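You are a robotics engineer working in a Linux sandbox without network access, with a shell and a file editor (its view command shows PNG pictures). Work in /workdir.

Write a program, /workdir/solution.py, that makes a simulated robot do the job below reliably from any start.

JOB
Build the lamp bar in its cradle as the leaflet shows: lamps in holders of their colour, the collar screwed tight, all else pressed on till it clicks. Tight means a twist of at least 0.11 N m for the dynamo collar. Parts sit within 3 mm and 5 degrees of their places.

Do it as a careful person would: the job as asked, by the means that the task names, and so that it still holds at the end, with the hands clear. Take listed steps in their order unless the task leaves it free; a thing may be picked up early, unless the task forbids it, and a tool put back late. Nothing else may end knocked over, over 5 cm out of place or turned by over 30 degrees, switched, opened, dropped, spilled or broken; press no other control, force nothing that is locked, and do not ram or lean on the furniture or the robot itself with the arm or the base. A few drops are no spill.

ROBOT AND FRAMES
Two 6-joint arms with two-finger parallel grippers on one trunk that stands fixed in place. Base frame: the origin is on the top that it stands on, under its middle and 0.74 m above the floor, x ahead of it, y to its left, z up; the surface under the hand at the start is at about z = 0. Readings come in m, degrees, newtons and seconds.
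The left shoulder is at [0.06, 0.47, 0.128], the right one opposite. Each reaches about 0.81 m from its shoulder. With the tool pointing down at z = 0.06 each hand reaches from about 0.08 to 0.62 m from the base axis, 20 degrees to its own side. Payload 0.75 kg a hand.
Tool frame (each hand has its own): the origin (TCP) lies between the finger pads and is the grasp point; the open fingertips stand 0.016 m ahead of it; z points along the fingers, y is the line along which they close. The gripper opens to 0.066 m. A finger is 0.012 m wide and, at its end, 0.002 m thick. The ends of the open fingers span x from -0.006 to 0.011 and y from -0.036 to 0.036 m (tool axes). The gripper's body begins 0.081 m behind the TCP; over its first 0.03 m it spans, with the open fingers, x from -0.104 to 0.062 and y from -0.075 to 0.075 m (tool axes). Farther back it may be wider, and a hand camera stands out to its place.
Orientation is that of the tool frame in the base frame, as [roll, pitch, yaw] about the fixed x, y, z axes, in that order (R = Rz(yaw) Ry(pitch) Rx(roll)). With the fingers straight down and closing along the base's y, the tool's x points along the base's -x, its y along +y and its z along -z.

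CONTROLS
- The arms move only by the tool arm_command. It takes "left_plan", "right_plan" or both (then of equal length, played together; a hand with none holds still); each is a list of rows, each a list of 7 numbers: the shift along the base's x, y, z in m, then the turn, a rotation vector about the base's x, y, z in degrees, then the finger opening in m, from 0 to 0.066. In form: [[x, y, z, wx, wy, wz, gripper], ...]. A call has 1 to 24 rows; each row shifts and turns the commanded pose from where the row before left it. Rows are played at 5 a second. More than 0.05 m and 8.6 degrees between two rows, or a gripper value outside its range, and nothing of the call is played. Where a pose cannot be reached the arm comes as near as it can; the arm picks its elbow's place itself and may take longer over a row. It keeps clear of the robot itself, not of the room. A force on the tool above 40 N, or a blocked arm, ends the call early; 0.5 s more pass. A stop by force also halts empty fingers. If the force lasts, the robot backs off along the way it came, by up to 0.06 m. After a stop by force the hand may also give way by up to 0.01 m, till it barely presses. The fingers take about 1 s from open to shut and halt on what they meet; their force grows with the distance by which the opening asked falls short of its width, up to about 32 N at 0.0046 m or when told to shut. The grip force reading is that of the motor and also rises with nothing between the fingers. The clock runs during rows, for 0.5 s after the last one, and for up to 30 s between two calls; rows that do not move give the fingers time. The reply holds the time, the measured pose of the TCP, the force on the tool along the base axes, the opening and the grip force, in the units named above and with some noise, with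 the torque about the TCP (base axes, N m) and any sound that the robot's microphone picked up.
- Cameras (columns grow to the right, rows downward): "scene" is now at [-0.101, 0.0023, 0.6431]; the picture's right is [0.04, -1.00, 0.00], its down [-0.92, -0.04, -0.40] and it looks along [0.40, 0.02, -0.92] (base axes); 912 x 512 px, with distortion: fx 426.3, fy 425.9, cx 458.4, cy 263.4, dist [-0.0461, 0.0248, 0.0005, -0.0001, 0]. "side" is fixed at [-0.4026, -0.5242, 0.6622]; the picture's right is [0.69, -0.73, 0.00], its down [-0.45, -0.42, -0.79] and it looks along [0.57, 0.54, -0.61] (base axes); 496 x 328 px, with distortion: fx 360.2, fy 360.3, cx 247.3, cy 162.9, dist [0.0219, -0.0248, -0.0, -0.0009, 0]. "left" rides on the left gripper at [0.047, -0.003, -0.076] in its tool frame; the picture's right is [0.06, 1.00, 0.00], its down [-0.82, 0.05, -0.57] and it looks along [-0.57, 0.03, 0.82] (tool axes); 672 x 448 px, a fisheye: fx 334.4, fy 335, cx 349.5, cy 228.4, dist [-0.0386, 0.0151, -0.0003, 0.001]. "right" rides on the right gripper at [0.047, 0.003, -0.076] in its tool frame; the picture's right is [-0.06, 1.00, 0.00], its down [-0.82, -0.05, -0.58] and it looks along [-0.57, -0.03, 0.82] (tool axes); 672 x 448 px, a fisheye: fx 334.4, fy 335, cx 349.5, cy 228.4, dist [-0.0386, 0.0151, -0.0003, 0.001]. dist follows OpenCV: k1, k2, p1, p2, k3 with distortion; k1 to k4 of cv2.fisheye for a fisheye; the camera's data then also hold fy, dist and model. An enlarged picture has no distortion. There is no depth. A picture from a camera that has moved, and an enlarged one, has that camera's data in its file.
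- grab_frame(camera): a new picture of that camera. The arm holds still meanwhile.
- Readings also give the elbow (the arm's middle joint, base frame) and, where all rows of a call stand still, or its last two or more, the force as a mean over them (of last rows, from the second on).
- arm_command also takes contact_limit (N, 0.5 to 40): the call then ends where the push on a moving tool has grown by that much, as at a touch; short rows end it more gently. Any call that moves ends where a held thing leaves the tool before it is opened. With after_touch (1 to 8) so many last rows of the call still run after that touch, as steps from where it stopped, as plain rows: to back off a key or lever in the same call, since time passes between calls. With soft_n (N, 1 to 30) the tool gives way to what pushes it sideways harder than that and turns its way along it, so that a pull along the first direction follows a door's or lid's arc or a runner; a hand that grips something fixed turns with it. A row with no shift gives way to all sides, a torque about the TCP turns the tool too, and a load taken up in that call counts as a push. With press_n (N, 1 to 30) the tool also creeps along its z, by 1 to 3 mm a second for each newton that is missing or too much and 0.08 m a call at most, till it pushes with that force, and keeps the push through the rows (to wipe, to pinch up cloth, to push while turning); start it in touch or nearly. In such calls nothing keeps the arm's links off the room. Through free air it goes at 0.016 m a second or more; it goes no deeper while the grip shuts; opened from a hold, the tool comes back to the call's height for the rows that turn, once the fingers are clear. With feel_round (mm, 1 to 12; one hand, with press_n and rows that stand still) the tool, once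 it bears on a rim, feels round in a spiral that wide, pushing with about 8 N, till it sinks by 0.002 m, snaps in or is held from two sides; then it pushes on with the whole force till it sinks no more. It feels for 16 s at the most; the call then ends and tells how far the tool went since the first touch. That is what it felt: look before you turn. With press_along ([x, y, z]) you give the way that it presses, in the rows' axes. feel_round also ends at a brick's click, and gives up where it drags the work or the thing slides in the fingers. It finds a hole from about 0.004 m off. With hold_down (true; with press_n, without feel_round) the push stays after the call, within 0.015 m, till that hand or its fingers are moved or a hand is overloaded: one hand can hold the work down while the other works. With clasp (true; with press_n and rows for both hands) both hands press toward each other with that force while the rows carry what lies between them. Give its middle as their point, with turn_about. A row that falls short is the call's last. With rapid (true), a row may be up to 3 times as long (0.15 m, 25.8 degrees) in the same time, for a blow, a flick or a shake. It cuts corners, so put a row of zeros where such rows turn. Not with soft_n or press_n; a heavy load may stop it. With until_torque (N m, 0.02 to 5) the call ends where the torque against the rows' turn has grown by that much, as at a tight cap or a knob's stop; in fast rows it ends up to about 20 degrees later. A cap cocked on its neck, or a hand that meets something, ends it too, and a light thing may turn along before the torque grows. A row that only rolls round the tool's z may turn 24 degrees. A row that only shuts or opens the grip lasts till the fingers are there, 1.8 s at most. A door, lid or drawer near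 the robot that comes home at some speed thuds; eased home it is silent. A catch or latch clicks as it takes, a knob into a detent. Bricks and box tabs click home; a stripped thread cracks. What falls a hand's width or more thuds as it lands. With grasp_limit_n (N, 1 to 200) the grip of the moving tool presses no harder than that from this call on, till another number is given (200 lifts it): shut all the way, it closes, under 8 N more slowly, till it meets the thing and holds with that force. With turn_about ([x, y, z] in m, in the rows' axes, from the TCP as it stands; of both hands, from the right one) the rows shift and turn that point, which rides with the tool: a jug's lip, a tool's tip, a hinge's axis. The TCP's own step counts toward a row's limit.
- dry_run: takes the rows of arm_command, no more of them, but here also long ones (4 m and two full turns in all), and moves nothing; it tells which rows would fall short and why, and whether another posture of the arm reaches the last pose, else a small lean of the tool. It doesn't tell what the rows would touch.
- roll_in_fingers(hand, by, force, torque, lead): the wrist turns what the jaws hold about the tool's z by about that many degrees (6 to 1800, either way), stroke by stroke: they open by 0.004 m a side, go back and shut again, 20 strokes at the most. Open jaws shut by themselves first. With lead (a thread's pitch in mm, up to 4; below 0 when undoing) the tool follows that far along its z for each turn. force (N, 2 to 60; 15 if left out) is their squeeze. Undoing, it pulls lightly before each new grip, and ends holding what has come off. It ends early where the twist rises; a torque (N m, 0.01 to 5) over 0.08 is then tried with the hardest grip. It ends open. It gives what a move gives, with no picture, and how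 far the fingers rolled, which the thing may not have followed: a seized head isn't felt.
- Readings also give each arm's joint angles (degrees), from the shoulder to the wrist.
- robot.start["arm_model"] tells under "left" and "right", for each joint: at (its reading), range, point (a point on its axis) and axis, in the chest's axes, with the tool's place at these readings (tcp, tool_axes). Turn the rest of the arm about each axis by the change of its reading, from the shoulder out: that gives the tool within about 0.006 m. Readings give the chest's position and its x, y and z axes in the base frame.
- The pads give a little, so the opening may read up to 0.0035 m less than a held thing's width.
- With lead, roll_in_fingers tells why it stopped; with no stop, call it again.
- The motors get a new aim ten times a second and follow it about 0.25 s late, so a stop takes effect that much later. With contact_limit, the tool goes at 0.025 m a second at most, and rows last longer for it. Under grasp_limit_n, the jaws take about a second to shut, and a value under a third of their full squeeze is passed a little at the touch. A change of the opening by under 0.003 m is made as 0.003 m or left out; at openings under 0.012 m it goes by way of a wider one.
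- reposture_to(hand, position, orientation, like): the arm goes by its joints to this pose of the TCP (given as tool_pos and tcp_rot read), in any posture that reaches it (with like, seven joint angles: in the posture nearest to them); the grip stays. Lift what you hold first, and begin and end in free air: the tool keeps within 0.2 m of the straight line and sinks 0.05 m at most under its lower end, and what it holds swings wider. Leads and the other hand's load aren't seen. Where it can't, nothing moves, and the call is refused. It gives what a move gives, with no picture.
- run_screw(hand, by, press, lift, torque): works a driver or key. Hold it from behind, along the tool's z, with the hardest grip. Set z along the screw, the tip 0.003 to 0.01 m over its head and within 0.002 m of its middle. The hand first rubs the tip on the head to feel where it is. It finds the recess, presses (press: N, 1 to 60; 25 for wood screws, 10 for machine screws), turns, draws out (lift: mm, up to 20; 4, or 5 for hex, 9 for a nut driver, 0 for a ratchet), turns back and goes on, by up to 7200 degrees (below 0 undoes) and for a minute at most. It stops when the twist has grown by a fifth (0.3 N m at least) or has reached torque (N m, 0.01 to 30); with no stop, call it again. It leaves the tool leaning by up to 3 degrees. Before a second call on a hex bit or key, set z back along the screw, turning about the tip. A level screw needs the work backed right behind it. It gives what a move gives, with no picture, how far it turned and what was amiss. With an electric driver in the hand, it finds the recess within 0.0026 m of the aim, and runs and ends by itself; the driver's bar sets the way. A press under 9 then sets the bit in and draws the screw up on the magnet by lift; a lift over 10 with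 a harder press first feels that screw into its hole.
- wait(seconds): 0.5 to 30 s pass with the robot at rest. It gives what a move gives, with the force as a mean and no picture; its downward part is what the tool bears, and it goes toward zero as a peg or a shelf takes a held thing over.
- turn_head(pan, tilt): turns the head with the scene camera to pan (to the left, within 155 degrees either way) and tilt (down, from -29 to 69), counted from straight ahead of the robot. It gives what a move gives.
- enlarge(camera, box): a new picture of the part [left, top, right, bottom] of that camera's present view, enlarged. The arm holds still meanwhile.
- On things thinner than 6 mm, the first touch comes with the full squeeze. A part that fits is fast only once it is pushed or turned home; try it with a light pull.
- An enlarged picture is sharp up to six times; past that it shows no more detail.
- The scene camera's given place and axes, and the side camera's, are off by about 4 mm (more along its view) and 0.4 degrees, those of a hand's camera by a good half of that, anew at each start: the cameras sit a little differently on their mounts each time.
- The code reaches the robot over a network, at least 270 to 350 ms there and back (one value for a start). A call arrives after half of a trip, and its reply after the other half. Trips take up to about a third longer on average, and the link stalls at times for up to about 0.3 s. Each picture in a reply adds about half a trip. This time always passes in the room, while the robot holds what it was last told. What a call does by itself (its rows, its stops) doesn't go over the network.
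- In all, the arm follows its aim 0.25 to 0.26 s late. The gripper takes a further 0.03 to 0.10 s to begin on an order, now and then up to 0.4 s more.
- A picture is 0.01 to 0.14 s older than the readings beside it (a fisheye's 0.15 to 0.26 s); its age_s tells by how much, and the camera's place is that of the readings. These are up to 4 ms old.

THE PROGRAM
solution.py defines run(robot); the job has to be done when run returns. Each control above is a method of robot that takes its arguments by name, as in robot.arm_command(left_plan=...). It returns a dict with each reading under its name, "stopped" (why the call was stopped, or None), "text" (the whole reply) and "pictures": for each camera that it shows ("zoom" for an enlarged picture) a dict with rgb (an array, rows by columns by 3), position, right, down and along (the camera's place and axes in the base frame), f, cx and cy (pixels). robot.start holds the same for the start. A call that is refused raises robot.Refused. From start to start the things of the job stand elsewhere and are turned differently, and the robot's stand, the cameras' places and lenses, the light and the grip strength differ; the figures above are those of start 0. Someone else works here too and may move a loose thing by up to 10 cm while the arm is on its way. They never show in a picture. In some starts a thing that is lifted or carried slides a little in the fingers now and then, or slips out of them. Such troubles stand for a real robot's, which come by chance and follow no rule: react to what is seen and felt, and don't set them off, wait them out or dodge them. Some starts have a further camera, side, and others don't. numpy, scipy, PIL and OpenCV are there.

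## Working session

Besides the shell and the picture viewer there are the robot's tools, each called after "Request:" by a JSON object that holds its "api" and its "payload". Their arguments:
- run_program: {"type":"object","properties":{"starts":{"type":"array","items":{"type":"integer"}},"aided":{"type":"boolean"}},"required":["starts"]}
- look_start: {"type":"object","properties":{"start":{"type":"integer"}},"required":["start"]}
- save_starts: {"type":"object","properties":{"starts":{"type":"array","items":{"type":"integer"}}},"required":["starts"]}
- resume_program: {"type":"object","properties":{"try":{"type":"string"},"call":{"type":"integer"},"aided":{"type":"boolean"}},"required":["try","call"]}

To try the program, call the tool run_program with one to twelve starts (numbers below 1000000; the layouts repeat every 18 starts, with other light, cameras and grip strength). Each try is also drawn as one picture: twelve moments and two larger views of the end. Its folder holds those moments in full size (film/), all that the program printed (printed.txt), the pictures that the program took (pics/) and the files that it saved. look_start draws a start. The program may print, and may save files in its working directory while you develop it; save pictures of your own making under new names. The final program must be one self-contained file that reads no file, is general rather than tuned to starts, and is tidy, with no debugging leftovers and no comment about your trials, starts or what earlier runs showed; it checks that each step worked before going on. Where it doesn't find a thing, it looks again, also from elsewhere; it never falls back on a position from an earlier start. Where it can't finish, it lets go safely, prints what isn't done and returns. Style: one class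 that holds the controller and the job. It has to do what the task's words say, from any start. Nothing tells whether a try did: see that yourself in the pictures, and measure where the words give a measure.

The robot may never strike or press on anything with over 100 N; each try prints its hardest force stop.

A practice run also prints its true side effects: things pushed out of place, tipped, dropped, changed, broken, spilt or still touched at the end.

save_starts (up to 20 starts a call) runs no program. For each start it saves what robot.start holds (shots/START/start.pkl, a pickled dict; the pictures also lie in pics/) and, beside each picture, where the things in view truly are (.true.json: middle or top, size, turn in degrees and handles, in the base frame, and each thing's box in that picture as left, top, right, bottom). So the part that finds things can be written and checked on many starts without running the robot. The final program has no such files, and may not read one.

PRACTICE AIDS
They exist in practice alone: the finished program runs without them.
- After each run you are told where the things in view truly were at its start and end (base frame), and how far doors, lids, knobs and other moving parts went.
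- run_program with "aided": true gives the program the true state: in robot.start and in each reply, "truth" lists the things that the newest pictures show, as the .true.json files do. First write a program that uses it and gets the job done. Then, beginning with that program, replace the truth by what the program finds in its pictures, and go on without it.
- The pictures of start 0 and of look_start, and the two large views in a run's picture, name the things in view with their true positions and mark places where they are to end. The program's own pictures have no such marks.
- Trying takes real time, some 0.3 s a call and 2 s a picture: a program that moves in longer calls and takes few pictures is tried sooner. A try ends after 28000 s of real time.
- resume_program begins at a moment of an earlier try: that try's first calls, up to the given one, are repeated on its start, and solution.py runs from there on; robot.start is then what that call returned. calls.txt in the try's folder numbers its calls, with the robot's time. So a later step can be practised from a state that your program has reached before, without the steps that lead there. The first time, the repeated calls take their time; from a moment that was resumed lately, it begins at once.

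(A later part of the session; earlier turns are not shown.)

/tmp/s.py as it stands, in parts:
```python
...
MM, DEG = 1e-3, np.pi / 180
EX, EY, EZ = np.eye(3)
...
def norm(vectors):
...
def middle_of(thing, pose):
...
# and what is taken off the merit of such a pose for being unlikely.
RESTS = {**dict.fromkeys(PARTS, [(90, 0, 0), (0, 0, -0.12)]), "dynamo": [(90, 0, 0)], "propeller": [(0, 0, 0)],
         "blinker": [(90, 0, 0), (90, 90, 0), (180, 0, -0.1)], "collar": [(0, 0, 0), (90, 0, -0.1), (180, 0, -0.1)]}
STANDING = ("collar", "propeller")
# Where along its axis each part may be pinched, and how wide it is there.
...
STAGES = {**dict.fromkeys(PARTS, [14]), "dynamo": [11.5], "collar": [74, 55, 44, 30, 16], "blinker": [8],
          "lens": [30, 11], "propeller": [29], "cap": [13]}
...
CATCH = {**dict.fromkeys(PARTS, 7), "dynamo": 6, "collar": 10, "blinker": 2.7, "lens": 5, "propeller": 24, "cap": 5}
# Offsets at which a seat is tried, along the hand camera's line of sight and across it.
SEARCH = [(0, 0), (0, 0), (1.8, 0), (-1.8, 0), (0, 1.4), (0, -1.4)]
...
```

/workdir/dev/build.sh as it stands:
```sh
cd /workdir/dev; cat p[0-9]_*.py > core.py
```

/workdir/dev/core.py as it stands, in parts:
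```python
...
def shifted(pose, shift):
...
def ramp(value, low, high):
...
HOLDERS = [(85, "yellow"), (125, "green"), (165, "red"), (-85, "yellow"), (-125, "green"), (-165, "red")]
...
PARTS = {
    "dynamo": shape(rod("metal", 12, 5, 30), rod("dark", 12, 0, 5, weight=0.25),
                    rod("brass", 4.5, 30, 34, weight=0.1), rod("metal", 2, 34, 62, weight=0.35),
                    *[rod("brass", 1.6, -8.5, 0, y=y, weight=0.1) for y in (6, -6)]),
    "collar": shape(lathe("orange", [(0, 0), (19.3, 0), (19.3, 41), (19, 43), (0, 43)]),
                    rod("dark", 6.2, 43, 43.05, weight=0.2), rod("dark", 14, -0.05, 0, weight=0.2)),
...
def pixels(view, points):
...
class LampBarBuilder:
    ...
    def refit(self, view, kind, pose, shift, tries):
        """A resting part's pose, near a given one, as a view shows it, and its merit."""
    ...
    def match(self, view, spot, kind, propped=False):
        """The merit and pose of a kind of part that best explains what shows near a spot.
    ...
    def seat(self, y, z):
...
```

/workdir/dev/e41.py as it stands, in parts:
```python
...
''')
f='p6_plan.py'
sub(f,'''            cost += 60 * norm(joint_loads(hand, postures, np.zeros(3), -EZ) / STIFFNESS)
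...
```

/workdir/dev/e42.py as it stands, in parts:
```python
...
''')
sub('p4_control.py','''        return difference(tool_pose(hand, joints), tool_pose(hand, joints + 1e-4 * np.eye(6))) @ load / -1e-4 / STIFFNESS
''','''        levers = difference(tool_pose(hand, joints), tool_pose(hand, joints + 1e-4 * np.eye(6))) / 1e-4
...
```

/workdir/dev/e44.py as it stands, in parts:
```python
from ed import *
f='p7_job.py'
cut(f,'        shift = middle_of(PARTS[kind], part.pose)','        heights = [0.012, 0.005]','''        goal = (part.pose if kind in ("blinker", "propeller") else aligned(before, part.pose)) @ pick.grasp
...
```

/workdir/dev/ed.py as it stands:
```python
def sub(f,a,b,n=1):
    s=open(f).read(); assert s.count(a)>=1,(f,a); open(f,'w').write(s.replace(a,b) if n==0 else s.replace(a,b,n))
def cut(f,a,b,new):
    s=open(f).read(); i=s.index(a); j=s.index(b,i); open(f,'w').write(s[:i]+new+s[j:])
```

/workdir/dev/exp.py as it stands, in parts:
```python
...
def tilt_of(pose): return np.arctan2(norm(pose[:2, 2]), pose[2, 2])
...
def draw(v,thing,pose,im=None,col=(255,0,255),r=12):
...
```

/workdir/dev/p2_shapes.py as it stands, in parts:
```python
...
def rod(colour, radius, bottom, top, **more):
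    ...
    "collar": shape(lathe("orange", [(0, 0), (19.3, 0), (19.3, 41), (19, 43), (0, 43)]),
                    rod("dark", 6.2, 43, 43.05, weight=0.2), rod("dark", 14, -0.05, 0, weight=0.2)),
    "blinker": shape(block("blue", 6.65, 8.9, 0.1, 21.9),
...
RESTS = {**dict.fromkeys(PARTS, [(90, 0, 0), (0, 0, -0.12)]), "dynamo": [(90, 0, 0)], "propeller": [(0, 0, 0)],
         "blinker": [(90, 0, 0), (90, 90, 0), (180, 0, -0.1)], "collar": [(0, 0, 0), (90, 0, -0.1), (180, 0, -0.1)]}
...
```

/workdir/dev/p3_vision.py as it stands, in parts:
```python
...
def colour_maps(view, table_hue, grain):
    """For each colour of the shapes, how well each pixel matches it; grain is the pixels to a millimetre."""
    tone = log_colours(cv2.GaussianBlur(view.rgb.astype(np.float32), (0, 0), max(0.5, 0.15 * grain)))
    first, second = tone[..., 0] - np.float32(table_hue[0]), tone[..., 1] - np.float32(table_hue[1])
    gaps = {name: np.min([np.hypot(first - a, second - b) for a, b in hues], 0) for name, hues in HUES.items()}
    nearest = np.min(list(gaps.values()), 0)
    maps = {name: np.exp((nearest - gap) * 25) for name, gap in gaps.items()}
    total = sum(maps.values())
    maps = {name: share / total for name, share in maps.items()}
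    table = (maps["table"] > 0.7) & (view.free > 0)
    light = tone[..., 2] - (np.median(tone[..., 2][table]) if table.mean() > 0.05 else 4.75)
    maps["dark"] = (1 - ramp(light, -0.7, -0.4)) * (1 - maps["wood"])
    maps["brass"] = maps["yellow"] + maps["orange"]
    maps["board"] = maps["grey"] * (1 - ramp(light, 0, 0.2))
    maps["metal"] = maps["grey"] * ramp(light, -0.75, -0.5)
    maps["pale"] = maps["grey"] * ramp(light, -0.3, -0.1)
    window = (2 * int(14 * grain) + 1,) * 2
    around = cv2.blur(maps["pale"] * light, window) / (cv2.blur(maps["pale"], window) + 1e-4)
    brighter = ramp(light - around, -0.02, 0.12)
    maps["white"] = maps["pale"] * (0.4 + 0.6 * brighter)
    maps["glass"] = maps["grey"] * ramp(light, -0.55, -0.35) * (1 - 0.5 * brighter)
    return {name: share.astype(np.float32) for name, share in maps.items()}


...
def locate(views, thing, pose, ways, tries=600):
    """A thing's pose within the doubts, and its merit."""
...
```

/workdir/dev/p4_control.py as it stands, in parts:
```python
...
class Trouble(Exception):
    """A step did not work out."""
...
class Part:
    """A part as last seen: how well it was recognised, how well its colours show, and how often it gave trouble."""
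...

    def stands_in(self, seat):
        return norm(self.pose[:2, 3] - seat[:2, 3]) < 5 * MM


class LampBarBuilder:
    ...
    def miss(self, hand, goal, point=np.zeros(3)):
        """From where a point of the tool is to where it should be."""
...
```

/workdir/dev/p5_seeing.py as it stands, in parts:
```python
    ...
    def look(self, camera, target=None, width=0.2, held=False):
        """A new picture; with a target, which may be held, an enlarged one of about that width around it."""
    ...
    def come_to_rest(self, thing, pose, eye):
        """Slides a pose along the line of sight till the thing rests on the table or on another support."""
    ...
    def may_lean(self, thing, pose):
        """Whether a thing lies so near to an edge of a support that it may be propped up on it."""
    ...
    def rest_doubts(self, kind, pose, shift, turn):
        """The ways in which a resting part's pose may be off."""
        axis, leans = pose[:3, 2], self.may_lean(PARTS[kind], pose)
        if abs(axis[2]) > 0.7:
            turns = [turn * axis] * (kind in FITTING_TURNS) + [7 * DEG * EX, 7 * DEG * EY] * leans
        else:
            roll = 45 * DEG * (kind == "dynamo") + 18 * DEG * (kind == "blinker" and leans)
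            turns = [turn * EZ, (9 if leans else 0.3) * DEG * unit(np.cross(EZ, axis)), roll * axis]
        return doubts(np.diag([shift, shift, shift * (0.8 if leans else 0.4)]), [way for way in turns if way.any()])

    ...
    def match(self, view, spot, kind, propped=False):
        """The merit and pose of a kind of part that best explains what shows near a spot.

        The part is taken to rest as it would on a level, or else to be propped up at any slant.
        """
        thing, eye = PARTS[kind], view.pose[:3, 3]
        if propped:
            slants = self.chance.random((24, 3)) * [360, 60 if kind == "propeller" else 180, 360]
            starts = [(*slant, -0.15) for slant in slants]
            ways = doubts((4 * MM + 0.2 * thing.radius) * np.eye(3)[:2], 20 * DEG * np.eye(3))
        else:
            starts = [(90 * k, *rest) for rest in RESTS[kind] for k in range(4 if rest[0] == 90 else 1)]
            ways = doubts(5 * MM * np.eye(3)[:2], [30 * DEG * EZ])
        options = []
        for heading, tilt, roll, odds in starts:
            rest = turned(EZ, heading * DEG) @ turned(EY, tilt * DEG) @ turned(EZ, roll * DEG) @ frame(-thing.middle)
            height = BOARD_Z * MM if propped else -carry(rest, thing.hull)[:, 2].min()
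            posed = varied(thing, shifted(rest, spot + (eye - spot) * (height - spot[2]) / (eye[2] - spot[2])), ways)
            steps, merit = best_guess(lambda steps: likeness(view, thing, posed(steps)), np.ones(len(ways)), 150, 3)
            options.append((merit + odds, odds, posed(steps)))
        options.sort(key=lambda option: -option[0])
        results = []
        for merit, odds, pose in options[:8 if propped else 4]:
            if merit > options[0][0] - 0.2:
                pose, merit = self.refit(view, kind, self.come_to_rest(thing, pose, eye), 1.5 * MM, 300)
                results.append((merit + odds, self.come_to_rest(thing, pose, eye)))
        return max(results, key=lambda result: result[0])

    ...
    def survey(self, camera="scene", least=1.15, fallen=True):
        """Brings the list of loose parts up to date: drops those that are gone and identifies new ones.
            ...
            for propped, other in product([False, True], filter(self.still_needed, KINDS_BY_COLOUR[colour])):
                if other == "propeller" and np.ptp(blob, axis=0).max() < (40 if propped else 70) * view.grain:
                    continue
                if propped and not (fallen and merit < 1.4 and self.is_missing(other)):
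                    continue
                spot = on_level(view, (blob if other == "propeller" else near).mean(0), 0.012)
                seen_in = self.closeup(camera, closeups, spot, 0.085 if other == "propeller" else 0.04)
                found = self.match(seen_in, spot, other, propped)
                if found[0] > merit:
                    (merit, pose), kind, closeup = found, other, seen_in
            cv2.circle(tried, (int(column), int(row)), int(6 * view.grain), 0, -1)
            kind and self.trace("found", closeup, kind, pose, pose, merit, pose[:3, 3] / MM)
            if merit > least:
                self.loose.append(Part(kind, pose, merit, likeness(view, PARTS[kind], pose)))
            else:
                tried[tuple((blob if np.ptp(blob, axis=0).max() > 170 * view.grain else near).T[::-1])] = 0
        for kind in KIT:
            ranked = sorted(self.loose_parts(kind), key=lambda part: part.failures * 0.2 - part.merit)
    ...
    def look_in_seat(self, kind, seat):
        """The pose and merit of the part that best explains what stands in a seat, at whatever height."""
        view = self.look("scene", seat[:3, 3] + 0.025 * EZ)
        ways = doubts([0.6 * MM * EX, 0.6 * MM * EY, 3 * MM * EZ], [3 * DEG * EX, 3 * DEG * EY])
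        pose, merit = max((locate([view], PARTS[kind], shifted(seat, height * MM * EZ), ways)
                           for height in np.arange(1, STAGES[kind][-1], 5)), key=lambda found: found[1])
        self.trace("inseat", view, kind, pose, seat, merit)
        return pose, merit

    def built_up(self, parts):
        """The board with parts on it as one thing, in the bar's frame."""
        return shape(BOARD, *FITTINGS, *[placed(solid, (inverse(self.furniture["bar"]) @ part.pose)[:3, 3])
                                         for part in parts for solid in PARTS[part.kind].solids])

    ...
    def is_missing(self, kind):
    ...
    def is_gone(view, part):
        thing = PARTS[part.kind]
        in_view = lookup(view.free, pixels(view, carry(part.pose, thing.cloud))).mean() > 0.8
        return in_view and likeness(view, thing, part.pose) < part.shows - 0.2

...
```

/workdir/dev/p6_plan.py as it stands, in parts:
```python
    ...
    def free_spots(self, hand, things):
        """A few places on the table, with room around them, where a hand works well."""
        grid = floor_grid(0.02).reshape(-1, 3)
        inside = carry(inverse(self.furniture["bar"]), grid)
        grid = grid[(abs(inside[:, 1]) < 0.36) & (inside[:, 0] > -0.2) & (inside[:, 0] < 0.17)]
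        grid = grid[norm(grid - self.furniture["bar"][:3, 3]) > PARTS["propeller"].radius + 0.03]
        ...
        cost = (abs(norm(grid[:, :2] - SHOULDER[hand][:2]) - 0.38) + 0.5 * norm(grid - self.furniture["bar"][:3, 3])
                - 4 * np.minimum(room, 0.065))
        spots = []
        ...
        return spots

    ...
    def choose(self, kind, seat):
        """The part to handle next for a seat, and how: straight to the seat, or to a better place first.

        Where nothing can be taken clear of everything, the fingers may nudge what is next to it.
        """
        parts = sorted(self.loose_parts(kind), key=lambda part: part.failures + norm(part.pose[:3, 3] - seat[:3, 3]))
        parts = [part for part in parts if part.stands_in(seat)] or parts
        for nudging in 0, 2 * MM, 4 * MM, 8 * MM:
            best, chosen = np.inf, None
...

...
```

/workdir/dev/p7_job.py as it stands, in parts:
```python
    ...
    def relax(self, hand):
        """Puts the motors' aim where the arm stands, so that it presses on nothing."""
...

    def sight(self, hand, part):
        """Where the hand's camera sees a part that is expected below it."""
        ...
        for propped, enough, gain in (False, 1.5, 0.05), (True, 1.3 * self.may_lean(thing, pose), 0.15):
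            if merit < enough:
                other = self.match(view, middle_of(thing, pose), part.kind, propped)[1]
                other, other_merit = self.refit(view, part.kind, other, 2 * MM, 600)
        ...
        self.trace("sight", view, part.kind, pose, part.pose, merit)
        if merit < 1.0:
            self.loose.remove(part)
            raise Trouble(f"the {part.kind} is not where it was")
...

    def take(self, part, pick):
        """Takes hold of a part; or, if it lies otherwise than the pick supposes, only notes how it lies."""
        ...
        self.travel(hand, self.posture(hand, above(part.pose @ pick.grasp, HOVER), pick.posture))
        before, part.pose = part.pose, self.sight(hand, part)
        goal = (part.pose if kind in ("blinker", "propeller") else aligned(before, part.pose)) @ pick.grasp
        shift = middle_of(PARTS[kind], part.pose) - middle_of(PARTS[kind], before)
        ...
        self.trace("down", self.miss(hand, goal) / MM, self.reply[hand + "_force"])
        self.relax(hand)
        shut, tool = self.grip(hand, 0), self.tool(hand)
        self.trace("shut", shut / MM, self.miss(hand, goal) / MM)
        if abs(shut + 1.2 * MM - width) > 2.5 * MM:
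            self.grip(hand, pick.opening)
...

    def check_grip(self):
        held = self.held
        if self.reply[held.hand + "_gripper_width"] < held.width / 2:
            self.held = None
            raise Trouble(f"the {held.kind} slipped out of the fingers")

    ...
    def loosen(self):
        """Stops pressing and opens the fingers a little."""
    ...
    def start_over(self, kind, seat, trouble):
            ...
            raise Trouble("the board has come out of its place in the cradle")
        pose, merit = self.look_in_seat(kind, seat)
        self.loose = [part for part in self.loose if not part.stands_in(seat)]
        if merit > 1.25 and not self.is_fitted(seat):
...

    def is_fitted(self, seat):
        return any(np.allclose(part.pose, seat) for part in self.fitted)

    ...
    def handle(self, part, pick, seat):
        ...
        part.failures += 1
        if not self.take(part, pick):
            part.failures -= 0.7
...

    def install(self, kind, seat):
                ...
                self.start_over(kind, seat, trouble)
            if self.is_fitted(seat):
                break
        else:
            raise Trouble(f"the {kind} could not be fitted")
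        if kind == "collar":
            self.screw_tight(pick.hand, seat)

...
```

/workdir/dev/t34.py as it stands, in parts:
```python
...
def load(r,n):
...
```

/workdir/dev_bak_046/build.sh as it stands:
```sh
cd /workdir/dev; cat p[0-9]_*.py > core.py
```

```bash
cd /workdir/runs; sed -n 446,500p 046_start107/trace.txt | cut -c1-170; ls 046_start107/pics | wc -l; ls 046_start107/v | sed -n 100,135p | tr '\n' ' '; cat /workdir/dev/fake.py | head -50
```

```text
  #142 sight right yellow lamp [ 2.4 -0.4  0.1  0.  -0.   0.1] 1.67
  1324 lower 12.0 [ 0.9 -0.3 -1.1] [-0.9 -0.6  2. ]
  1326 down [ 0.1 -0.4 -0.2] [-0.5  0.5  2.3]
  1329 shut 12.6 [-0.2 -0.2 -0.3]
yellow lamp: TEST DROP at [ 185. -110.   56.]
  1350 board [34.   8.9 17.3 13.6 10.6]
  #143 inseat scene yellow lamp [-0.7 -1.4 -3.6 -3.9  1.7  0. ] 0.85
  #144 found scene yellow lamp [0. 0. 0. 0. 0. 0.] 1.61 [ 194.09 -112.32   26.91]
  #145 found scene red lamp [0. 0. 0. 0. 0. 0.] 1.71 [193.62 178.34  28.58]
  #146 found scene lens [0. 0. 0. 0. 0. 0.] 0.98 [160.19  80.57  33.01]
  #147 found scene lens [0. 0. 0. 0. 0. 0.] 0.77 [155.76 -56.34  37.6 ]
  1350 missing ['green lamp']
  1350 == yellow lamp [ 194.1 -112.3   26.9] right 2.843 lean 52 cam side 9  False
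  #148 sight right yellow lamp [ -5.6   5.   -2.9  62.2 -38.8 138.7] 1.37
  1374 == yellow lamp [176.9 -99.3  31.5] right 4.976 lean 105 cam top 9  [ 343.2 -252.5    7. ]
  #149 sight right yellow lamp [-0.6 -1.4  5.4  7.6  7.4 10.3] 1.46
  1381 == yellow lamp [ 175.9 -102.2   38.2] right 4.031 lean 105 cam top 9  [  55.9 -172.9    7. ]
  #150 sight right yellow lamp [  1.    0.3   1.2  -9.3 -12.7  -1.3] 1.54
  1388 == yellow lamp [ 176.3 -101.2   37.4] right 1.822 lean 60 cam side 16  False
  #151 sight right yellow lamp [ -2.2  -1.3  -6.  -29.8  -8.  -81.9] 1.44
  1396 == yellow lamp [ 184.5 -100.4   27.4] right 2.883 lean 45 cam side 16  False
  #152 sight right yellow lamp [ 6.3  2.8  0.1 20.3 -2.6 32.2] 1.34
  1410 == yellow lamp [186.5 -96.4  30.4] right 2.217 lean 60 cam side 16  False
  #153 sight right yellow lamp [-1.5 -1.   1.2  5.   0.2 -4.4] 1.4
  1428 lower 12.0 [ 0.3  0.2 -1. ] [0.3 0.6 0.8]
  1430 down [ 0.6 -1.2 -0.7] [1.  1.1 1.9]
  1432 shut 12.9 [-0.8 -0.7 -0. ]
  1434 bring 0.179 [ 76.3  10.3 142.1  -2.  -32.   -0.9]
  #154 seat [-0.09 -0.51 -0.46 -0.09 -0.02 -0.26] 0.51
  #155 seat [-0.75  0.03 -0.05  0.    0.   -0.17] 0.32
  #156 hold right yellow lamp [-1.3 -4.7 -5.3  0.8  0.2 -0. ] [-0.16  0.04  0.  ]
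  1443 bring 0.45 [ 54.2  18.6 124.3 -95.2 -52.2  43.9]
  #158 seat [ 2.53  0.02 -0.63 -0.09  0.05 -0.35] 0.41
  #159 seat [-0.73 -0.02 -0.05  0.01  0.   -0.22] 0.4
  #160 hold right yellow lamp [ 2.8 -3.6  0.4  0.5  0.3  0. ] [0.1  0.06 0.  ]
  1449 try 0 0 [-0.5  0.9 -0. ]
  1454 lower 14.0 [ 0.1 -0.4 -0.8] [-2.6 -3.5  1.9]
  1455 bear 1 41.009 [ 0.   0.7 -0.5 -0.1 -0.2  0. ] [-0.4 -1.6  1.8] 12.9 0
  1457 bear 1 34.358 [-0.3 -0.7 -2.7 -0.4  0.3 -0.3] [-0.6  1.5  2.2] 12.9 0
  1458 bear 1 28.123 [-0.5 -1.2 -2.2 -0.6  0.4 -0.2] [-1.4 -1.1  0.5] 12.9 0
  1459 bear 1 27.315 [-0.5 -0.9  0.1 -0.4  0.4 -0.1] [ 0.1 -1.   4.7] 12.9 0
  1460 bear 7 26.408 [-0.7 -0.3 -0.8 -0.1  0.2 -0.4] [ 1.  -0.1 10.8] 12.9 0
  1461 bear 12 25.701 [-0.7  0.1 -1.5 -0.4  0.2  0.1] [-3.1 -1.3 11.9] 12.9 0
  1462 bear 17 25.471 [-0.7 -0.5 -1.7 -0.4 -0.3 -0.1] [ 1.5  9.2 10.2] 12.6 0
  1468 ease 0.0 7.237
yellow lamp: the yellow lamp slipped out of the fingers
  1478 board [35.  14.8 15.1 13.6 13.2]
  #162 inseat scene yellow lamp [-0.7 -1.9 -3.4 -1.9 -0.8 -0. ] 0.93
  #163 found scene lens [0. 0. 0. 0. 0. 0.] 0.8 [157.65 -50.93  33.93]
  1478 missing ['green lamp', 'yellow lamp']
  #164 found scene lens [0. 0. 0. 0. 0. 0.] 0.79 [161.17 -51.95  37.3 ]
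  1478 missing ['green lamp', 'yellow lamp']
  #165 found left lens [0. 0. 0. 0. 0. 0.] 0.12 [448.96 392.54  12.33]
  #166 found left lens [0. 0. 0. 0. 0. 0.] 0.13 [463.09 385.87  12.09]
  #167 found left lens [0. 0. 0. 0. 0. 0.] 0.83 [514.51 263.27  12.31]
1258
099_seat.pkl 100_hold.pkl 101_hold2.pkl 102_seat.pkl 103_seat.pkl 104_hold.pkl 105_hold2.pkl 106_inseat.pkl 107_found.pkl 108_sight.pkl 109_seat.pkl 110_seat.pkl 111_hold.pkl 112_hold2.pkl 113_seat.pkl 114_seat.pkl 115_hold.pkl 116_hold2.pkl 117_seat.pkl 118_seat.pkl 119_hold.pkl 120_hold2.pkl 121_seat.pkl 122_seat.pkl 123_hold.pkl 124_hold2.pkl 125_seat.pkl 126_seat.pkl 127_hold.pkl 128_hold2.pkl 129_seat.pkl 130_seat.pkl 131_hold.pkl 132_hold2.pkl 133_inseat.pkl 134_found.pkl from core import *
import core, glob, json, pickle, time
from base import grid
def pic(f):
    d=json.load(open(f[:-4]+'.json')); d['rgb']=cv2.imread(f)[...,::-1].copy(); return d
def draw(v,thing,pose,im=None,col=(255,0,255),r=12):
    im=v.rgb.copy() if im is None else im
    P,_,_=outline(thing,(inverse(pose)@v.pose)[:3,3])
    for u in pixels(v,carry(pose,P)): cv2.circle(im,tuple(int(a*16) for a in np.clip(u,-9,2000)),r,col,-1,cv2.LINE_AA,4)
    return im
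def truth(s):
    out={}
    for f in glob.glob(f'/workdir/shots/{s}/pics/*.true.json'):
        for t in json.load(open(f))['things']: out[tuple(t['centre'])]=t
    return list(out.values())
class Fake:
    def __init__(s,n):
        s.start=pickle.load(open(f'/workdir/shots/{n}/start.pkl','rb')); d=glob.glob(f'/workdir/runs/00[78]_start{n}')[0]
        s.wide=pic(d+'/pics/003_scene.png'); s.tiles=[pic(f) for f in sorted(glob.glob(d+'/pics/*zoom.png'))]; s.n=0
        q=LampBarBuilder.PARKED
        for h in SIDE:
            T=tool_pose(h,q); s.start[h+'_joint angles']=list(np.insert(q/DEG,2,0)); 
        s.park={}
        for h in SIDE:
            T=tool_pose(h,q); s.park.update({h+'_joint angles':list(np.insert(q/DEG,2,0)),h+'_tool_pos':T[:3,3],h+'_tcp_rot':Rotation.from_matrix(T[:3,:3]).as_euler('xyz',degrees=True),h+'_gripper_width':0.066})
    def grab_frame(s,camera): return dict(s.park,text='',pictures={camera:s.wide})
    def enlarge(s,camera,box):
        s.n+=1; w=s.wide; K=np.array([[w['f'],0,w['cx']],[0,w['fy'],w['cy']],[0,0,1]])
        c=cv2.undistortPoints(np.float64(box).reshape(2,1,2),K,np.array(w['dist']))[:,0]; f=912/(c[1,0]-c[0,0]); m=c.mean(0)
        x,y=np.meshgrid((np.arange(912)-456)/f+m[0],(np.arange(514)-257)/f+m[1]); v=make_view(w)
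        acc=lookup(np.float32(w['rgb']),project(v,np.stack([x,y,x*0+1],-1)))*1e-4; ws=x*0+1e-4
        for t in s.tiles:
            u=np.stack([x*t['f']+t['cx'],y*t['f']+t['cy']],-1); H,W=t['rgb'].shape[:2]
            k=np.clip(np.minimum(np.minimum(u[...,0],W-1-u[...,0]),np.minimum(u[...,1],H-1-u[...,1]))/30,0,1)
            if k.max()>0:
                im=np.float32(t['rgb']); z=cv2.GaussianBlur(im,(0,0),0.4*t['f']/f) if t['f']/f>1.3 else im
                z=lookup(z,u); ref=lookup(np.float32(w['rgb']),project(v,np.stack([x,y,x*0+1],-1)))
                acc+=z*k[...,None]*(ref[k>0].mean()/z[k>0].mean()); ws+=k
        p=dict(s.tiles[0],rgb=np.uint8(np.clip(acc/ws[...,None]+.5,0,255)),f=f,cx=456-m[0]*f,cy=257-m[1]*f)
        return dict(s.park,text='',pictures={'zoom':p})
```

```bash
cd /workdir/dev; export OMP_NUM_THREADS=1; python - <<'E'
from t34 import *
b,v,k,pose=load('046_start107',163)
im=v.rgb.copy()
for y,c in HOLDERS:
    s=b.seat(y,35); u=pixels(v,s[:3,3])
    if not (40<u[0]<870 and 40<u[1]<470): continue
    for pr in (False,True):
        t=time.time(); m,p=b.match(v,s[:3,3],c+' lamp',pr); print(y,c,pr,round(m,2),p[:3,3]*1000,round(np.degrees(tilt_of(p))),round(time.time()-t,1))
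        if pr: im=draw(v,PARTS[c+' lamp'],p,im,r=8)
cv2.imwrite('/tmp/w/a.png',np.vstack([v.rgb,im])[...,::-1])
E
```

```text
-85 yellow False 1.63 [170.83 -45.41  35.68] 90 0.6
-85 yellow True 1.59 [170.81 -46.72  37.26] 44 1.4
-125 green False 1.26 [176.07 -92.97  40.75] 115 0.6
-125 green True 1.14 [175.76 -93.69  40.34] 114 1.4
-165 red False 1.27 [ 165.87 -136.52   37.  ] 95 0.6
-165 red True 1.27 [ 160.55 -127.22   32.92] 67 1.4
```

View /tmp/w/a.png

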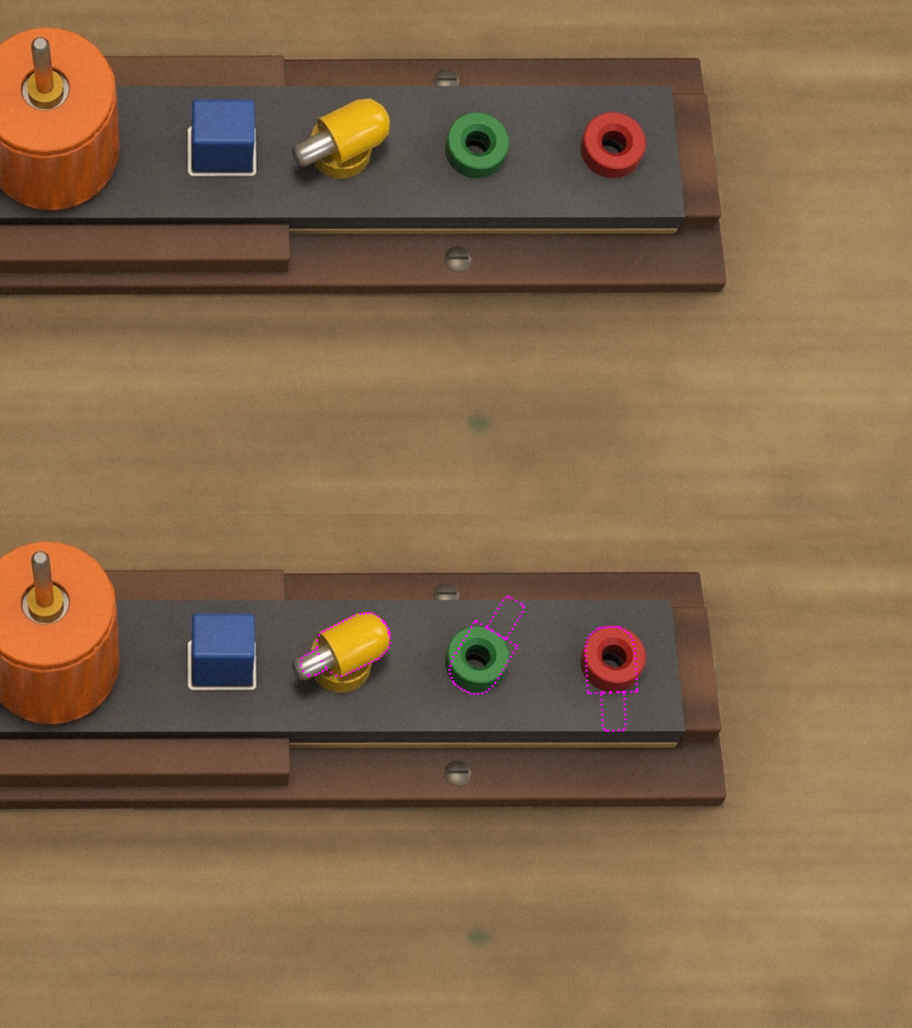

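```bash
cd /workdir/dev; export OMP_NUM_THREADS=1; python - <<'E'
import sys; sys.path.insert(0,'/workdir/dev')
from ed import *
# (a) lens on its dome
sub('p2_shapes.py','''RESTS = {**dict.fromkeys(PARTS, [(90, 0, 0), (0, 0, -0.12)]), "dynamo": [(90, 0, 0)], "propeller": [(0, 0, 0)],
''','''RESTS = {**dict.fromkeys(PARTS, [(90, 0, 0), (0, 0, -0.12)]), "dynamo": [(90, 0, 0)], "propeller": [(0, 0, 0)],
         "lens": [(90, 0, 0), (0, 0, -0.12), (145, 0, -0.1)],
''')
sub('p5_seeing.py','range(4 if rest[0] == 90 else 1)]','range(4 if rest[0] % 180 else 1)]')
sub('p5_seeing.py','''[7 * DEG * EX, 7 * DEG * EY] * leans
''','''[7 * DEG * EX, 7 * DEG * EY] * slanted
''')
sub('p5_seeing.py','''        if abs(axis[2]) > 0.7:
            turns =''','''        if abs(axis[2]) > 0.7:
            slanted = leans or bool(abs(axis[2]) < 0.95)
            turns =''')
sub('p5_seeing.py','"""The merit and pose of a kind of part that best','"""The pose and merit of a kind of part that best')
sub('p5_seeing.py','''                results.append((merit + odds, self.come_to_rest(thing, pose, eye)))
        return max(results, key=lambda result: result[0])''','''                pose = self.come_to_rest(thing, pose, eye)
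                results.append((pose, merit + odds - (propped and not self.may_lean(thing, pose))))
        return max(results, key=lambda result: result[1])''')
sub('p5_seeing.py','''                if found[0] > merit:
                    (merit, pose), kind, closeup = found, other, seen_in''','''                if found[1] > merit:
                    (pose, merit), kind, closeup = found, other, seen_in''')
# (b) and (c) parts in or across the seat
sub('p2_shapes.py','''# Offsets at which''','''# The merit that each part's shape may reach in an empty seat.
EMPTY_SEAT = {**dict.fromkeys(PARTS, 1.25), **dict.fromkeys(["dynamo", "collar", "blinker", "lens", "cap"], 0.92)}
# Offsets at which''')
sub('p5_seeing.py','''for height in np.arange(1, STAGES[kind][-1], 5)), key''','''for height in np.arange(1, STAGES[kind][0 if kind == "collar" else -1], 5)), key''')
sub('p5_seeing.py','''    def built_up(self, parts):''','''    def survey_from_seat(self, kind, seat):
        """A survey that also finds a part that stands loose in a seat or lies across it."""
        self.loose = [part for part in self.loose if part.kind != kind or part.off(seat) > 12 * MM]
        pose, merit = self.look_in_seat(kind, seat)
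        if merit > EMPTY_SEAT[kind]:
            self.loose.append(Part(kind, pose, merit, shows=0))
        self.survey()
        if self.is_missing(kind):
            pose, merit = self.match(self.look("scene", seat[:3, 3]), seat[:3, 3] + 5 * MM * EZ, kind)
            if merit > 1.45:
                self.loose.append(Part(kind, pose, merit))

    def built_up(self, parts):''')
sub('p4_control.py','''    def stands_in(self, seat):
        return norm(self.pose[:2, 3] - seat[:2, 3]) < 5 * MM
''','''    def off(self, seat):
        return norm(self.pose[:2, 3] - seat[:2, 3])

    def stands_in(self, seat):
        return self.off(seat) < 5 * MM and self.pose[2, 2] > 0.9
''')
cut('p7_job.py','''        pose, merit = self.look_in_seat(kind, seat)
        self.loose = [part''','''    def is_fitted''','''        if self.is_fitted(seat):
            self.survey()
        else:
            self.survey_from_seat(kind, seat)

''')
cut('p7_job.py','''    def sight(self, hand, part):''','''        thing = PARTS''','''    def sight(self, hand, part, in_seat):
        """Where the hand's camera sees a part that is expected below it."""
''')
sub('p7_job.py','''            if merit < enough:
                other = self.match(view, middle_of(thing, pose), part.kind, propped)[1]''','''            if merit < enough and not in_seat:
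                other = self.match(view, middle_of(thing, pose), part.kind, propped)[0]''')
sub('p7_job.py','        if merit < 1.0:\n','        if merit < (0.6 if in_seat else 1.0):\n')
sub('p7_job.py','def take(self, part, pick):','def take(self, part, pick, in_seat):')
sub('p7_job.py','self.sight(hand, part)\n','self.sight(hand, part, in_seat)\n')
sub('p7_job.py','if not self.take(part, pick):','if not self.take(part, pick, part.stands_in(seat)):')
# safety
sub('p7_job.py','''        self.relax(hand)
        shut, tool =''','''        self.relax(hand)
        if norm(self.miss(hand, goal)) > 9 * MM:
            raise Trouble(f"the hand does not get down to the {kind}")
        shut, tool =''')
sub('p7_job.py','''< held.width / 2:
            self.held = None''','''< held.width / 2:
            self.loosen()
            self.held = None''')
# (f) and spots near the trunk
sub('p6_plan.py','''        parts = [part for part in parts if part.stands_in(seat)] or parts
''','''        parts = [part for part in parts if part.off(seat) < 0.035] or parts
''')
sub('p6_plan.py','''        """The part to handle next for a seat, and how: straight to the seat, or to a better place first.

        Where nothing can be taken clear of everything, the fingers may nudge what is next to it.''','''        """The part to handle next for a seat, and how: straight to the seat, or to a better place first.

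        A part that lies at the seat goes first. Where nothing can be taken clear of everything, the fingers
        may nudge what is next to it.''')
sub('p6_plan.py','''                - 4 * np.minimum(room, 0.065))''','''                - 4 * np.minimum(room, 0.065) + 3 * np.maximum(0.17 - norm(grid), 0))''')
E
sh build.sh; python final.py /tmp/w/s.py; grep -n "match(" p*.py; python tl.py 046_start108:31,33
```

```text
long 1361 131 for height in np.arange(1, STAGES[kind][0 if kind == "collar" else -1]
p5_seeing.py:249:    def match(self, view, spot, kind, propped=False):
p5_seeing.py:320:                found = self.match(seen_in, spot, other, propped)
p5_seeing.py:350:            pose, merit = self.match(self.look("scene", seat[:3, 3]), seat[:3, 3] + 5 * MM * EZ, kind)
p7_job.py:42:                other = self.match(view, middle_of(thing, pose), part.kind, propped)[0]
```

View /tmp/w/tl.png

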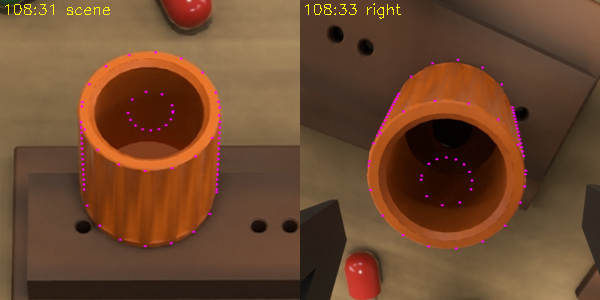

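```bash
cd /workdir/dev; export OMP_NUM_THREADS=1; python - <<'E'
import sys; sys.path.insert(0,'/workdir/dev')
from ed import *
sub('p5_seeing.py','''        pose, merit = max((locate([view], PARTS[kind], shifted(seat, height * MM * EZ), ways)
                           for height in np.arange(1, STAGES[kind][0 if kind == "collar" else -1], 5)), key=lambda found: found[1])
''','''        heights = np.arange(1, STAGES[kind][0 if kind == "collar" else -1], 5) * MM
        pose, merit = max((locate([view], PARTS[kind], shifted(seat, height * EZ), ways) for height in heights),
                          key=lambda found: found[1])
''')
sub('p2_shapes.py','rod("dark", 14, -0.05, 0, weight=0.2))','rod("hollow", 15.4, -0.05, 0, weight=0.2))')
sub('p3_vision.py','''    maps["brass"] =''','''    maps["hollow"] = 1 - ramp(light, -0.65, -0.35)
    maps["brass"] =''')
E
sh build.sh; cat > t35.py <<'E'
from t34 import *
cases=[('046_start108',31),('046_start108',33)]
for d in sorted(glob.glob('/workdir/runs/04[0-6]_start*')):
    for f in sorted(glob.glob(d+'/v/*_found.pkl'))[:20]+sorted(glob.glob(d+'/v/*_sight.pkl'))[:5]:
        a=pickle.load(open(f,'rb'))[5]
        if a[0]=='collar': cases.append((d.split('/')[-1],int(f.split('/')[-1][:3])))
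for r,n in cases[:60]:
    b,v,k,pose=load(r,n); res=[]
    for tilt in 0,180,90:
        RESTS['collar']=[(tilt,0,0)]; res.append(b.match(v,middle_of(PARTS[k],pose),k)[1])
    print(r,n,v.camera,round(np.degrees(tilt_of(pose))),np.round(res,2),flush=True)
E
timeout 500 python t35.py
```

```text
046_start108 31 scene 3 [1.44 1.49 1.42]
046_start108 33 right 1 [0.83 1.44 1.07]
040_start12 0 scene 2 [1.77 1.33 1.41]
040_start12 23 right 0 [1.53 1.15 0.91]
040_start13 0 scene 11 [1.55 1.22 1.33]
040_start13 29 right 12 [1.41 0.63 0.81]
040_start14 0 scene 0 [1.54 1.06 1.18]
040_start14 28 right 0 [1.52 0.99 0.86]
040_start15 0 scene 10 [1.71 1.33 1.35]
040_start15 26 right 11 [1.43 0.97 0.87]
040_start16 0 scene 0 [1.68 1.21 1.3 ]
040_start16 27 right 0 [1.45 1.12 0.93]
040_start17 0 scene 0 [1.64 1.22 1.23]
040_start17 23 right 0 [1.43 1.12 0.78]
042_start18 0 scene 0 [1.55 1.19 1.2 ]
042_start18 24 right 0 [1.43 1.13 0.87]
042_start19 0 scene 0 [1.66 1.27 1.31]
042_start19 30 right 0 [1.42 1.12 0.8 ]
042_start20 0 scene 0 [1.69 1.32 1.3 ]
042_start20 23 right 0 [1.38 1.09 0.89]
042_start21 0 scene 1 [1.71 1.29 1.34]
042_start21 23 right 0 [1.52 1.14 0.95]
042_start22 0 scene 1 [1.54 1.2  1.33]
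042_start22 30 right 0 [1.48 1.1  0.89]
042_start23 0 scene 9 [1.72 1.27 1.32]
042_start23 24 right 9 [1.52 1.09 0.99]
042_start24 0 scene 0 [1.57 1.14 1.18]
042_start24 28 right 0 [1.43 1.11 0.81]
042_start25 0 scene 0 [1.66 1.26 1.24]
042_start25 23 right 0 [1.42 1.13 0.84]
043_start42 0 scene 0 [1.59 1.19 1.18]
043_start43 0 scene 0 [1.6  1.29 1.24]
044_start42 0 scene 0 [1.61 1.13 1.18]
044_start43 0 scene 0 [1.61 1.28 1.22]
044_start43 18 left 90 [0.95 1.17 1.1 ]
046_start102 0 scene 1 [1.76 1.35 1.43]
046_start102 29 right 0 [1.55 1.14 0.99]
046_start102 33 right 90 [0.75 0.86 1.54]
046_start102 34 left 0 [1.02 1.1  0.89]
046_start103 0 scene 11 [1.48 1.2  1.33]
046_start103 31 right 13 [1.44 0.86 0.9 ]
046_start104 0 scene 0 [1.56 1.05 1.18]
046_start104 25 scene 13 [1.17 0.79 1.01]
046_start104 26 scene 19 [1.13 0.78 1.01]
046_start104 27 scene 13 [1.1  0.86 1.01]
046_start104 23 right 0 [1.44 1.1  0.83]
046_start104 33 right 144 [0.82 0.63 1.33]
046_start104 39 left 22 [0.99 0.85 1.08]
046_start104 40 left 21 [0.94 0.83 1.04]
046_start105 0 scene 10 [1.66 1.35 1.32]
046_start105 23 right 10 [1.46 1.03 0.99]
046_start106 0 scene 0 [1.69 1.21 1.28]
046_start106 28 scene 18 [1.25 1.02 1.07]
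046_start106 26 right 0 [1.43 1.12 1.03]
046_start106 81 right 28 [0.7  0.77 0.84]
046_start106 82 right 95 [0.92 0.85 0.95]
046_start107 0 scene 0 [1.59 1.17 1.23]
046_start107 29 right 0 [1.37 1.08 0.79]
046_start107 35 right 87 [0.96 0.98 1.53]
046_start107 39 right 90 [0.79 0.78 1.34]
```

```bash
cd /workdir/dev; export OMP_NUM_THREADS=1; grep -n "#18 \|#19 \|#17 " ../runs/044_start43/trace.txt; python tl.py 044_start43:18 046_start102:34 046_start104:25,33,39 046_start106:28,81,82 046_start107:35,39; python - <<'E'
from t34 import *
for r,n in ('044_start43',18),('046_start107',39),('046_start107',35),('046_start102',33):
    b,v,k,pose=load(r,n); print(r,n,b.refit(v,k,pose,3*MM,1500)[1])
E
```

```text
32:  #17 found left dynamo [0. 0. 0. 0. 0. 0.] 0.1 [456.93 409.92  11.95]
33:  #18 found left collar [0. 0. 0. 0. 0. 0.] 1.01 [ 295.3  -198.3    19.31]
34:  #19 found left lens [0. 0. 0. 0. 0. 0.] 1.38 [334.5  243.27  12.12]
044_start43 18 1.101482498298515
046_start107 39 1.3748685126118005
046_start107 35 1.582165011368046
046_start102 33 1.5509760548302474
```

View /tmp/w/tl.png

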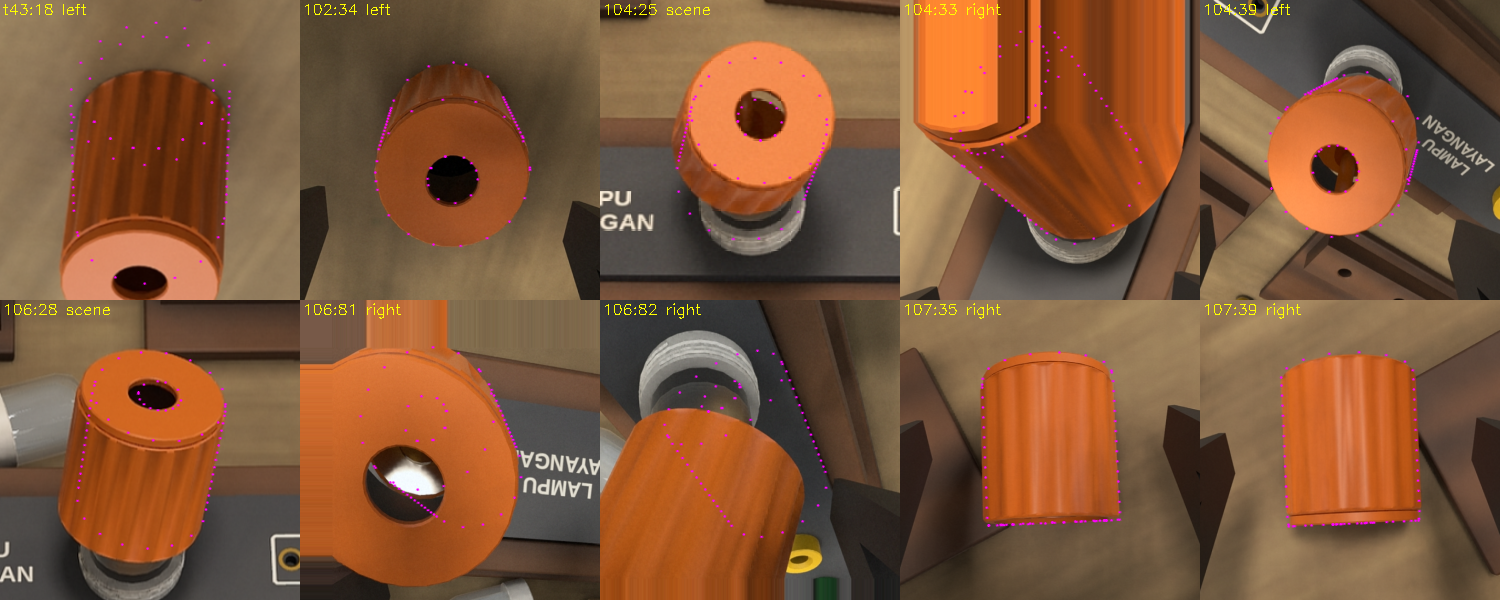

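```bash
cd /workdir/dev; export OMP_NUM_THREADS=1; (timeout 560 python t6.py 0 1 2 3 4 5 6 7 8 > /tmp/w/a.txt 2>&1 &) ; timeout 560 python t6.py 9 10 11 12 13 14 15 16 17 > /tmp/w/b.txt 2>&1; sleep 10; cat /tmp/w/a.txt /tmp/w/b.txt
```

```text
/workdir/dev/t6.py:13: RuntimeWarning: invalid value encountered in arccos
  x=min(o,key=lambda x:norm(c-x['centre'])); E.append((p.kind,(c-x['centre'])*1000,np.degrees(np.arccos(p.pose[2,2])),x['tilt'],p.merit))
0 count {} pics 19 t 36 shift [ 3.7 -2.6  0. ] minmerit 1.34
     dynamo [-2.4 -0.   1.8] 86 90 1.35
1 count {} pics 23 t 50 shift [2.4 3.9 0. ] minmerit 1.32
     lens [-2.6 -1.6  0. ] 90 90 1.45
     blinker [ 3.6 -0.3 -0.4] 90 90 1.7
     dynamo [ 2.7 -0.8  0. ] 90 90 1.32
     yellow lamp [-2.6 -0.8  0.2] 90 90 1.66
     red lamp [-2.3 -1.2 -0.1] 90 90 1.58
2 count {} pics 21 t 33 shift [3.  1.3 0. ] minmerit 1.38
     collar [2.5 0.2 0.4] 0 0 1.7
     yellow lamp [ 1.  -2.5  0.1] 90 90 1.73
3 count {} pics 20 t 44 shift [-2.  -1.8 -0. ] minmerit 1.31
     red lamp [ 2.8  1.8 -1.1] 90 90 1.66
4 count {} pics 19 t 36 shift [-0.9  3.8 -0. ] minmerit 1.28
     lens [-1.4 -2.6  0.5] 90 90 1.55
     lens [-2.6  1.   0.1] 90 90 1.4
     lens [3.7 0.3 0.2] 90 90 1.37
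     blinker [ 5.1 -1.8 -0.6] 90 90 1.66
     green lamp [-2.8 -2.9 -0.1] 90 90 1.66
     green lamp [-3.3  2.3 -0. ] 90 90 1.69
     red lamp [ 2.9  1.3 -0.1] 90 90 1.61
5 count {} pics 20 t 42 shift [ 2.4 -4.7  0. ] minmerit 1.36
6 count {} pics 22 t 44 shift [-4.4  5.1  0. ] minmerit 1.27
     lens [ 0.5 -0.9  1.4] 101 90 1.48
7 count {} pics 17 t 37 shift [ 6.7  3.1 -0. ] minmerit 1.29
     dynamo [ 2.8 -1.1  0. ] 90 90 1.37
     green lamp [ 1.6  1.6 -1.1] 90 90 1.68
8 count {} pics 23 t 45 shift [0.9 0.3 0. ] minmerit 1.46
     blinker [ 4.1 -0.9 -0.5] 90 90 1.68
     green lamp [-1.7 -3.   0. ] 90 90 1.61
     green lamp [ 3.7  0.5 -0.1] 90 90 1.67
9 count {} pics 18 t 38 shift [-1.4 -0.1  0. ] minmerit 1.25
     collar [ 2.8 -0.1 -0.3] 14 15 1.66
     blinker [ 3.8 -0.5 -0.3] 90 90 1.65
     green lamp [ 3.6  1.6 -1. ] 90 90 1.69
10 count {} pics 20 t 41 shift [3.5 0.1 0. ] minmerit 1.27
     yellow lamp [-2.9 -0.9  0. ] 90 90 1.67
11 count {} pics 14 t 41 shift [-1.1  5.  -0. ] minmerit 1.27
     collar [ 2.6 -0.1 -0.3] 0 0 1.63
     propeller [17.7  9.8 -0.1] 0 0 1.78
     yellow lamp [-2.6 -1.6  0. ] 90 90 1.69
     blinker [ 3.3 -0.8 -0.6] 90 90 1.65
     green lamp [ 3.7  1.6 -0.2] 90 90 1.58
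12 count {} pics 21 t 34 shift [7.3 3.1 0. ] minmerit 1.43
     blinker [ 3.3 -0.7 -0.5] 90 90 1.57
13 count {} pics 20 t 39 shift [ 3.7 -2.3  0. ] minmerit 1.35
     collar [-2.9  0.9 -0.3] 11 12 1.48
14 count {} pics 19 t 49 shift [ 1.2 -3.1  0. ] minmerit 1.32
     collar [-3.9  1.2  0.5] 0 0 1.52
     dynamo [-3.6  0.8  2.2] 85 90 1.37
15 count {} pics 20 t 46 shift [-0.4 -1.8 -0. ] minmerit 1.26
/workdir/dev/t6.py:13: RuntimeWarning: invalid value encountered in arccos
  x=min(o,key=lambda x:norm(c-x['centre'])); E.append((p.kind,(c-x['centre'])*1000,np.degrees(np.arccos(p.pose[2,2])),x['tilt'],p.merit))
     green lamp [1.7 1.8 0. ] 90 90 1.64
16 count {} pics 19 t 54 shift [ 5.   2.3 -0. ] minmerit 1.33
17 count {} pics 20 t 36 shift [ 0.9 -3.1 -0. ] minmerit 1.37
```

```bash
cd /workdir/dev; sh build.sh; python final.py ../solution.py; wc -l ../solution.py; sed -n 1,30p ../solution.py; grep -n "survey_from_seat\|EMPTY_SEAT\|hollow" ../solution.py
```

```text
2135 ../solution.py
"""Builds the lamp bar in its cradle, step by step as the leaflet shows.

The cameras and both arms are first calibrated on the cradle and the racks. Parts are found by
colour and located by fitting their outlines. A lying part is picked with the hand leaning one
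way and set upright by leaning the other way; where that cannot be done from where it lies, it
is first laid down somewhere better. Lengths are in metres and angles in radians, except in the
tables of shapes, which are in millimetres.
"""
from collections import Counter
from contextlib import suppress
from dataclasses import dataclass
from functools import lru_cache
from itertools import product
from types import SimpleNamespace

import cv2
import numpy as np
from scipy.optimize import least_squares
from scipy.spatial import ConvexHull
from scipy.spatial.transform import Rotation

MM, DEG = 1e-3, np.pi / 180
EX, EY, EZ = np.eye(3)

# ---------------------------------------------------------------- geometry


def frame(position=(0, 0, 0), turn=(0, 0, 0)):
    """Poses (4 x 4) from positions and rotation vectors; both may be arrays of them."""
    position, turn = np.broadcast_arrays(np.asarray(position, float), np.asarray(turn, float))
406:                    rod("dark", 6.2, 43, 43.05, weight=0.2), rod("hollow", 15.4, -0.05, 0, weight=0.2)),
440:EMPTY_SEAT = {**dict.fromkeys(PARTS, 1.25), **dict.fromkeys(["dynamo", "collar", "blinker", "lens", "cap"], 0.92)}
500:    maps["hollow"] = 1 - ramp(light, -0.65, -0.35)
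1366:    def survey_from_seat(self, kind, seat):
1370:        if merit > EMPTY_SEAT[kind]:
2037:            self.survey_from_seat(kind, seat)
```

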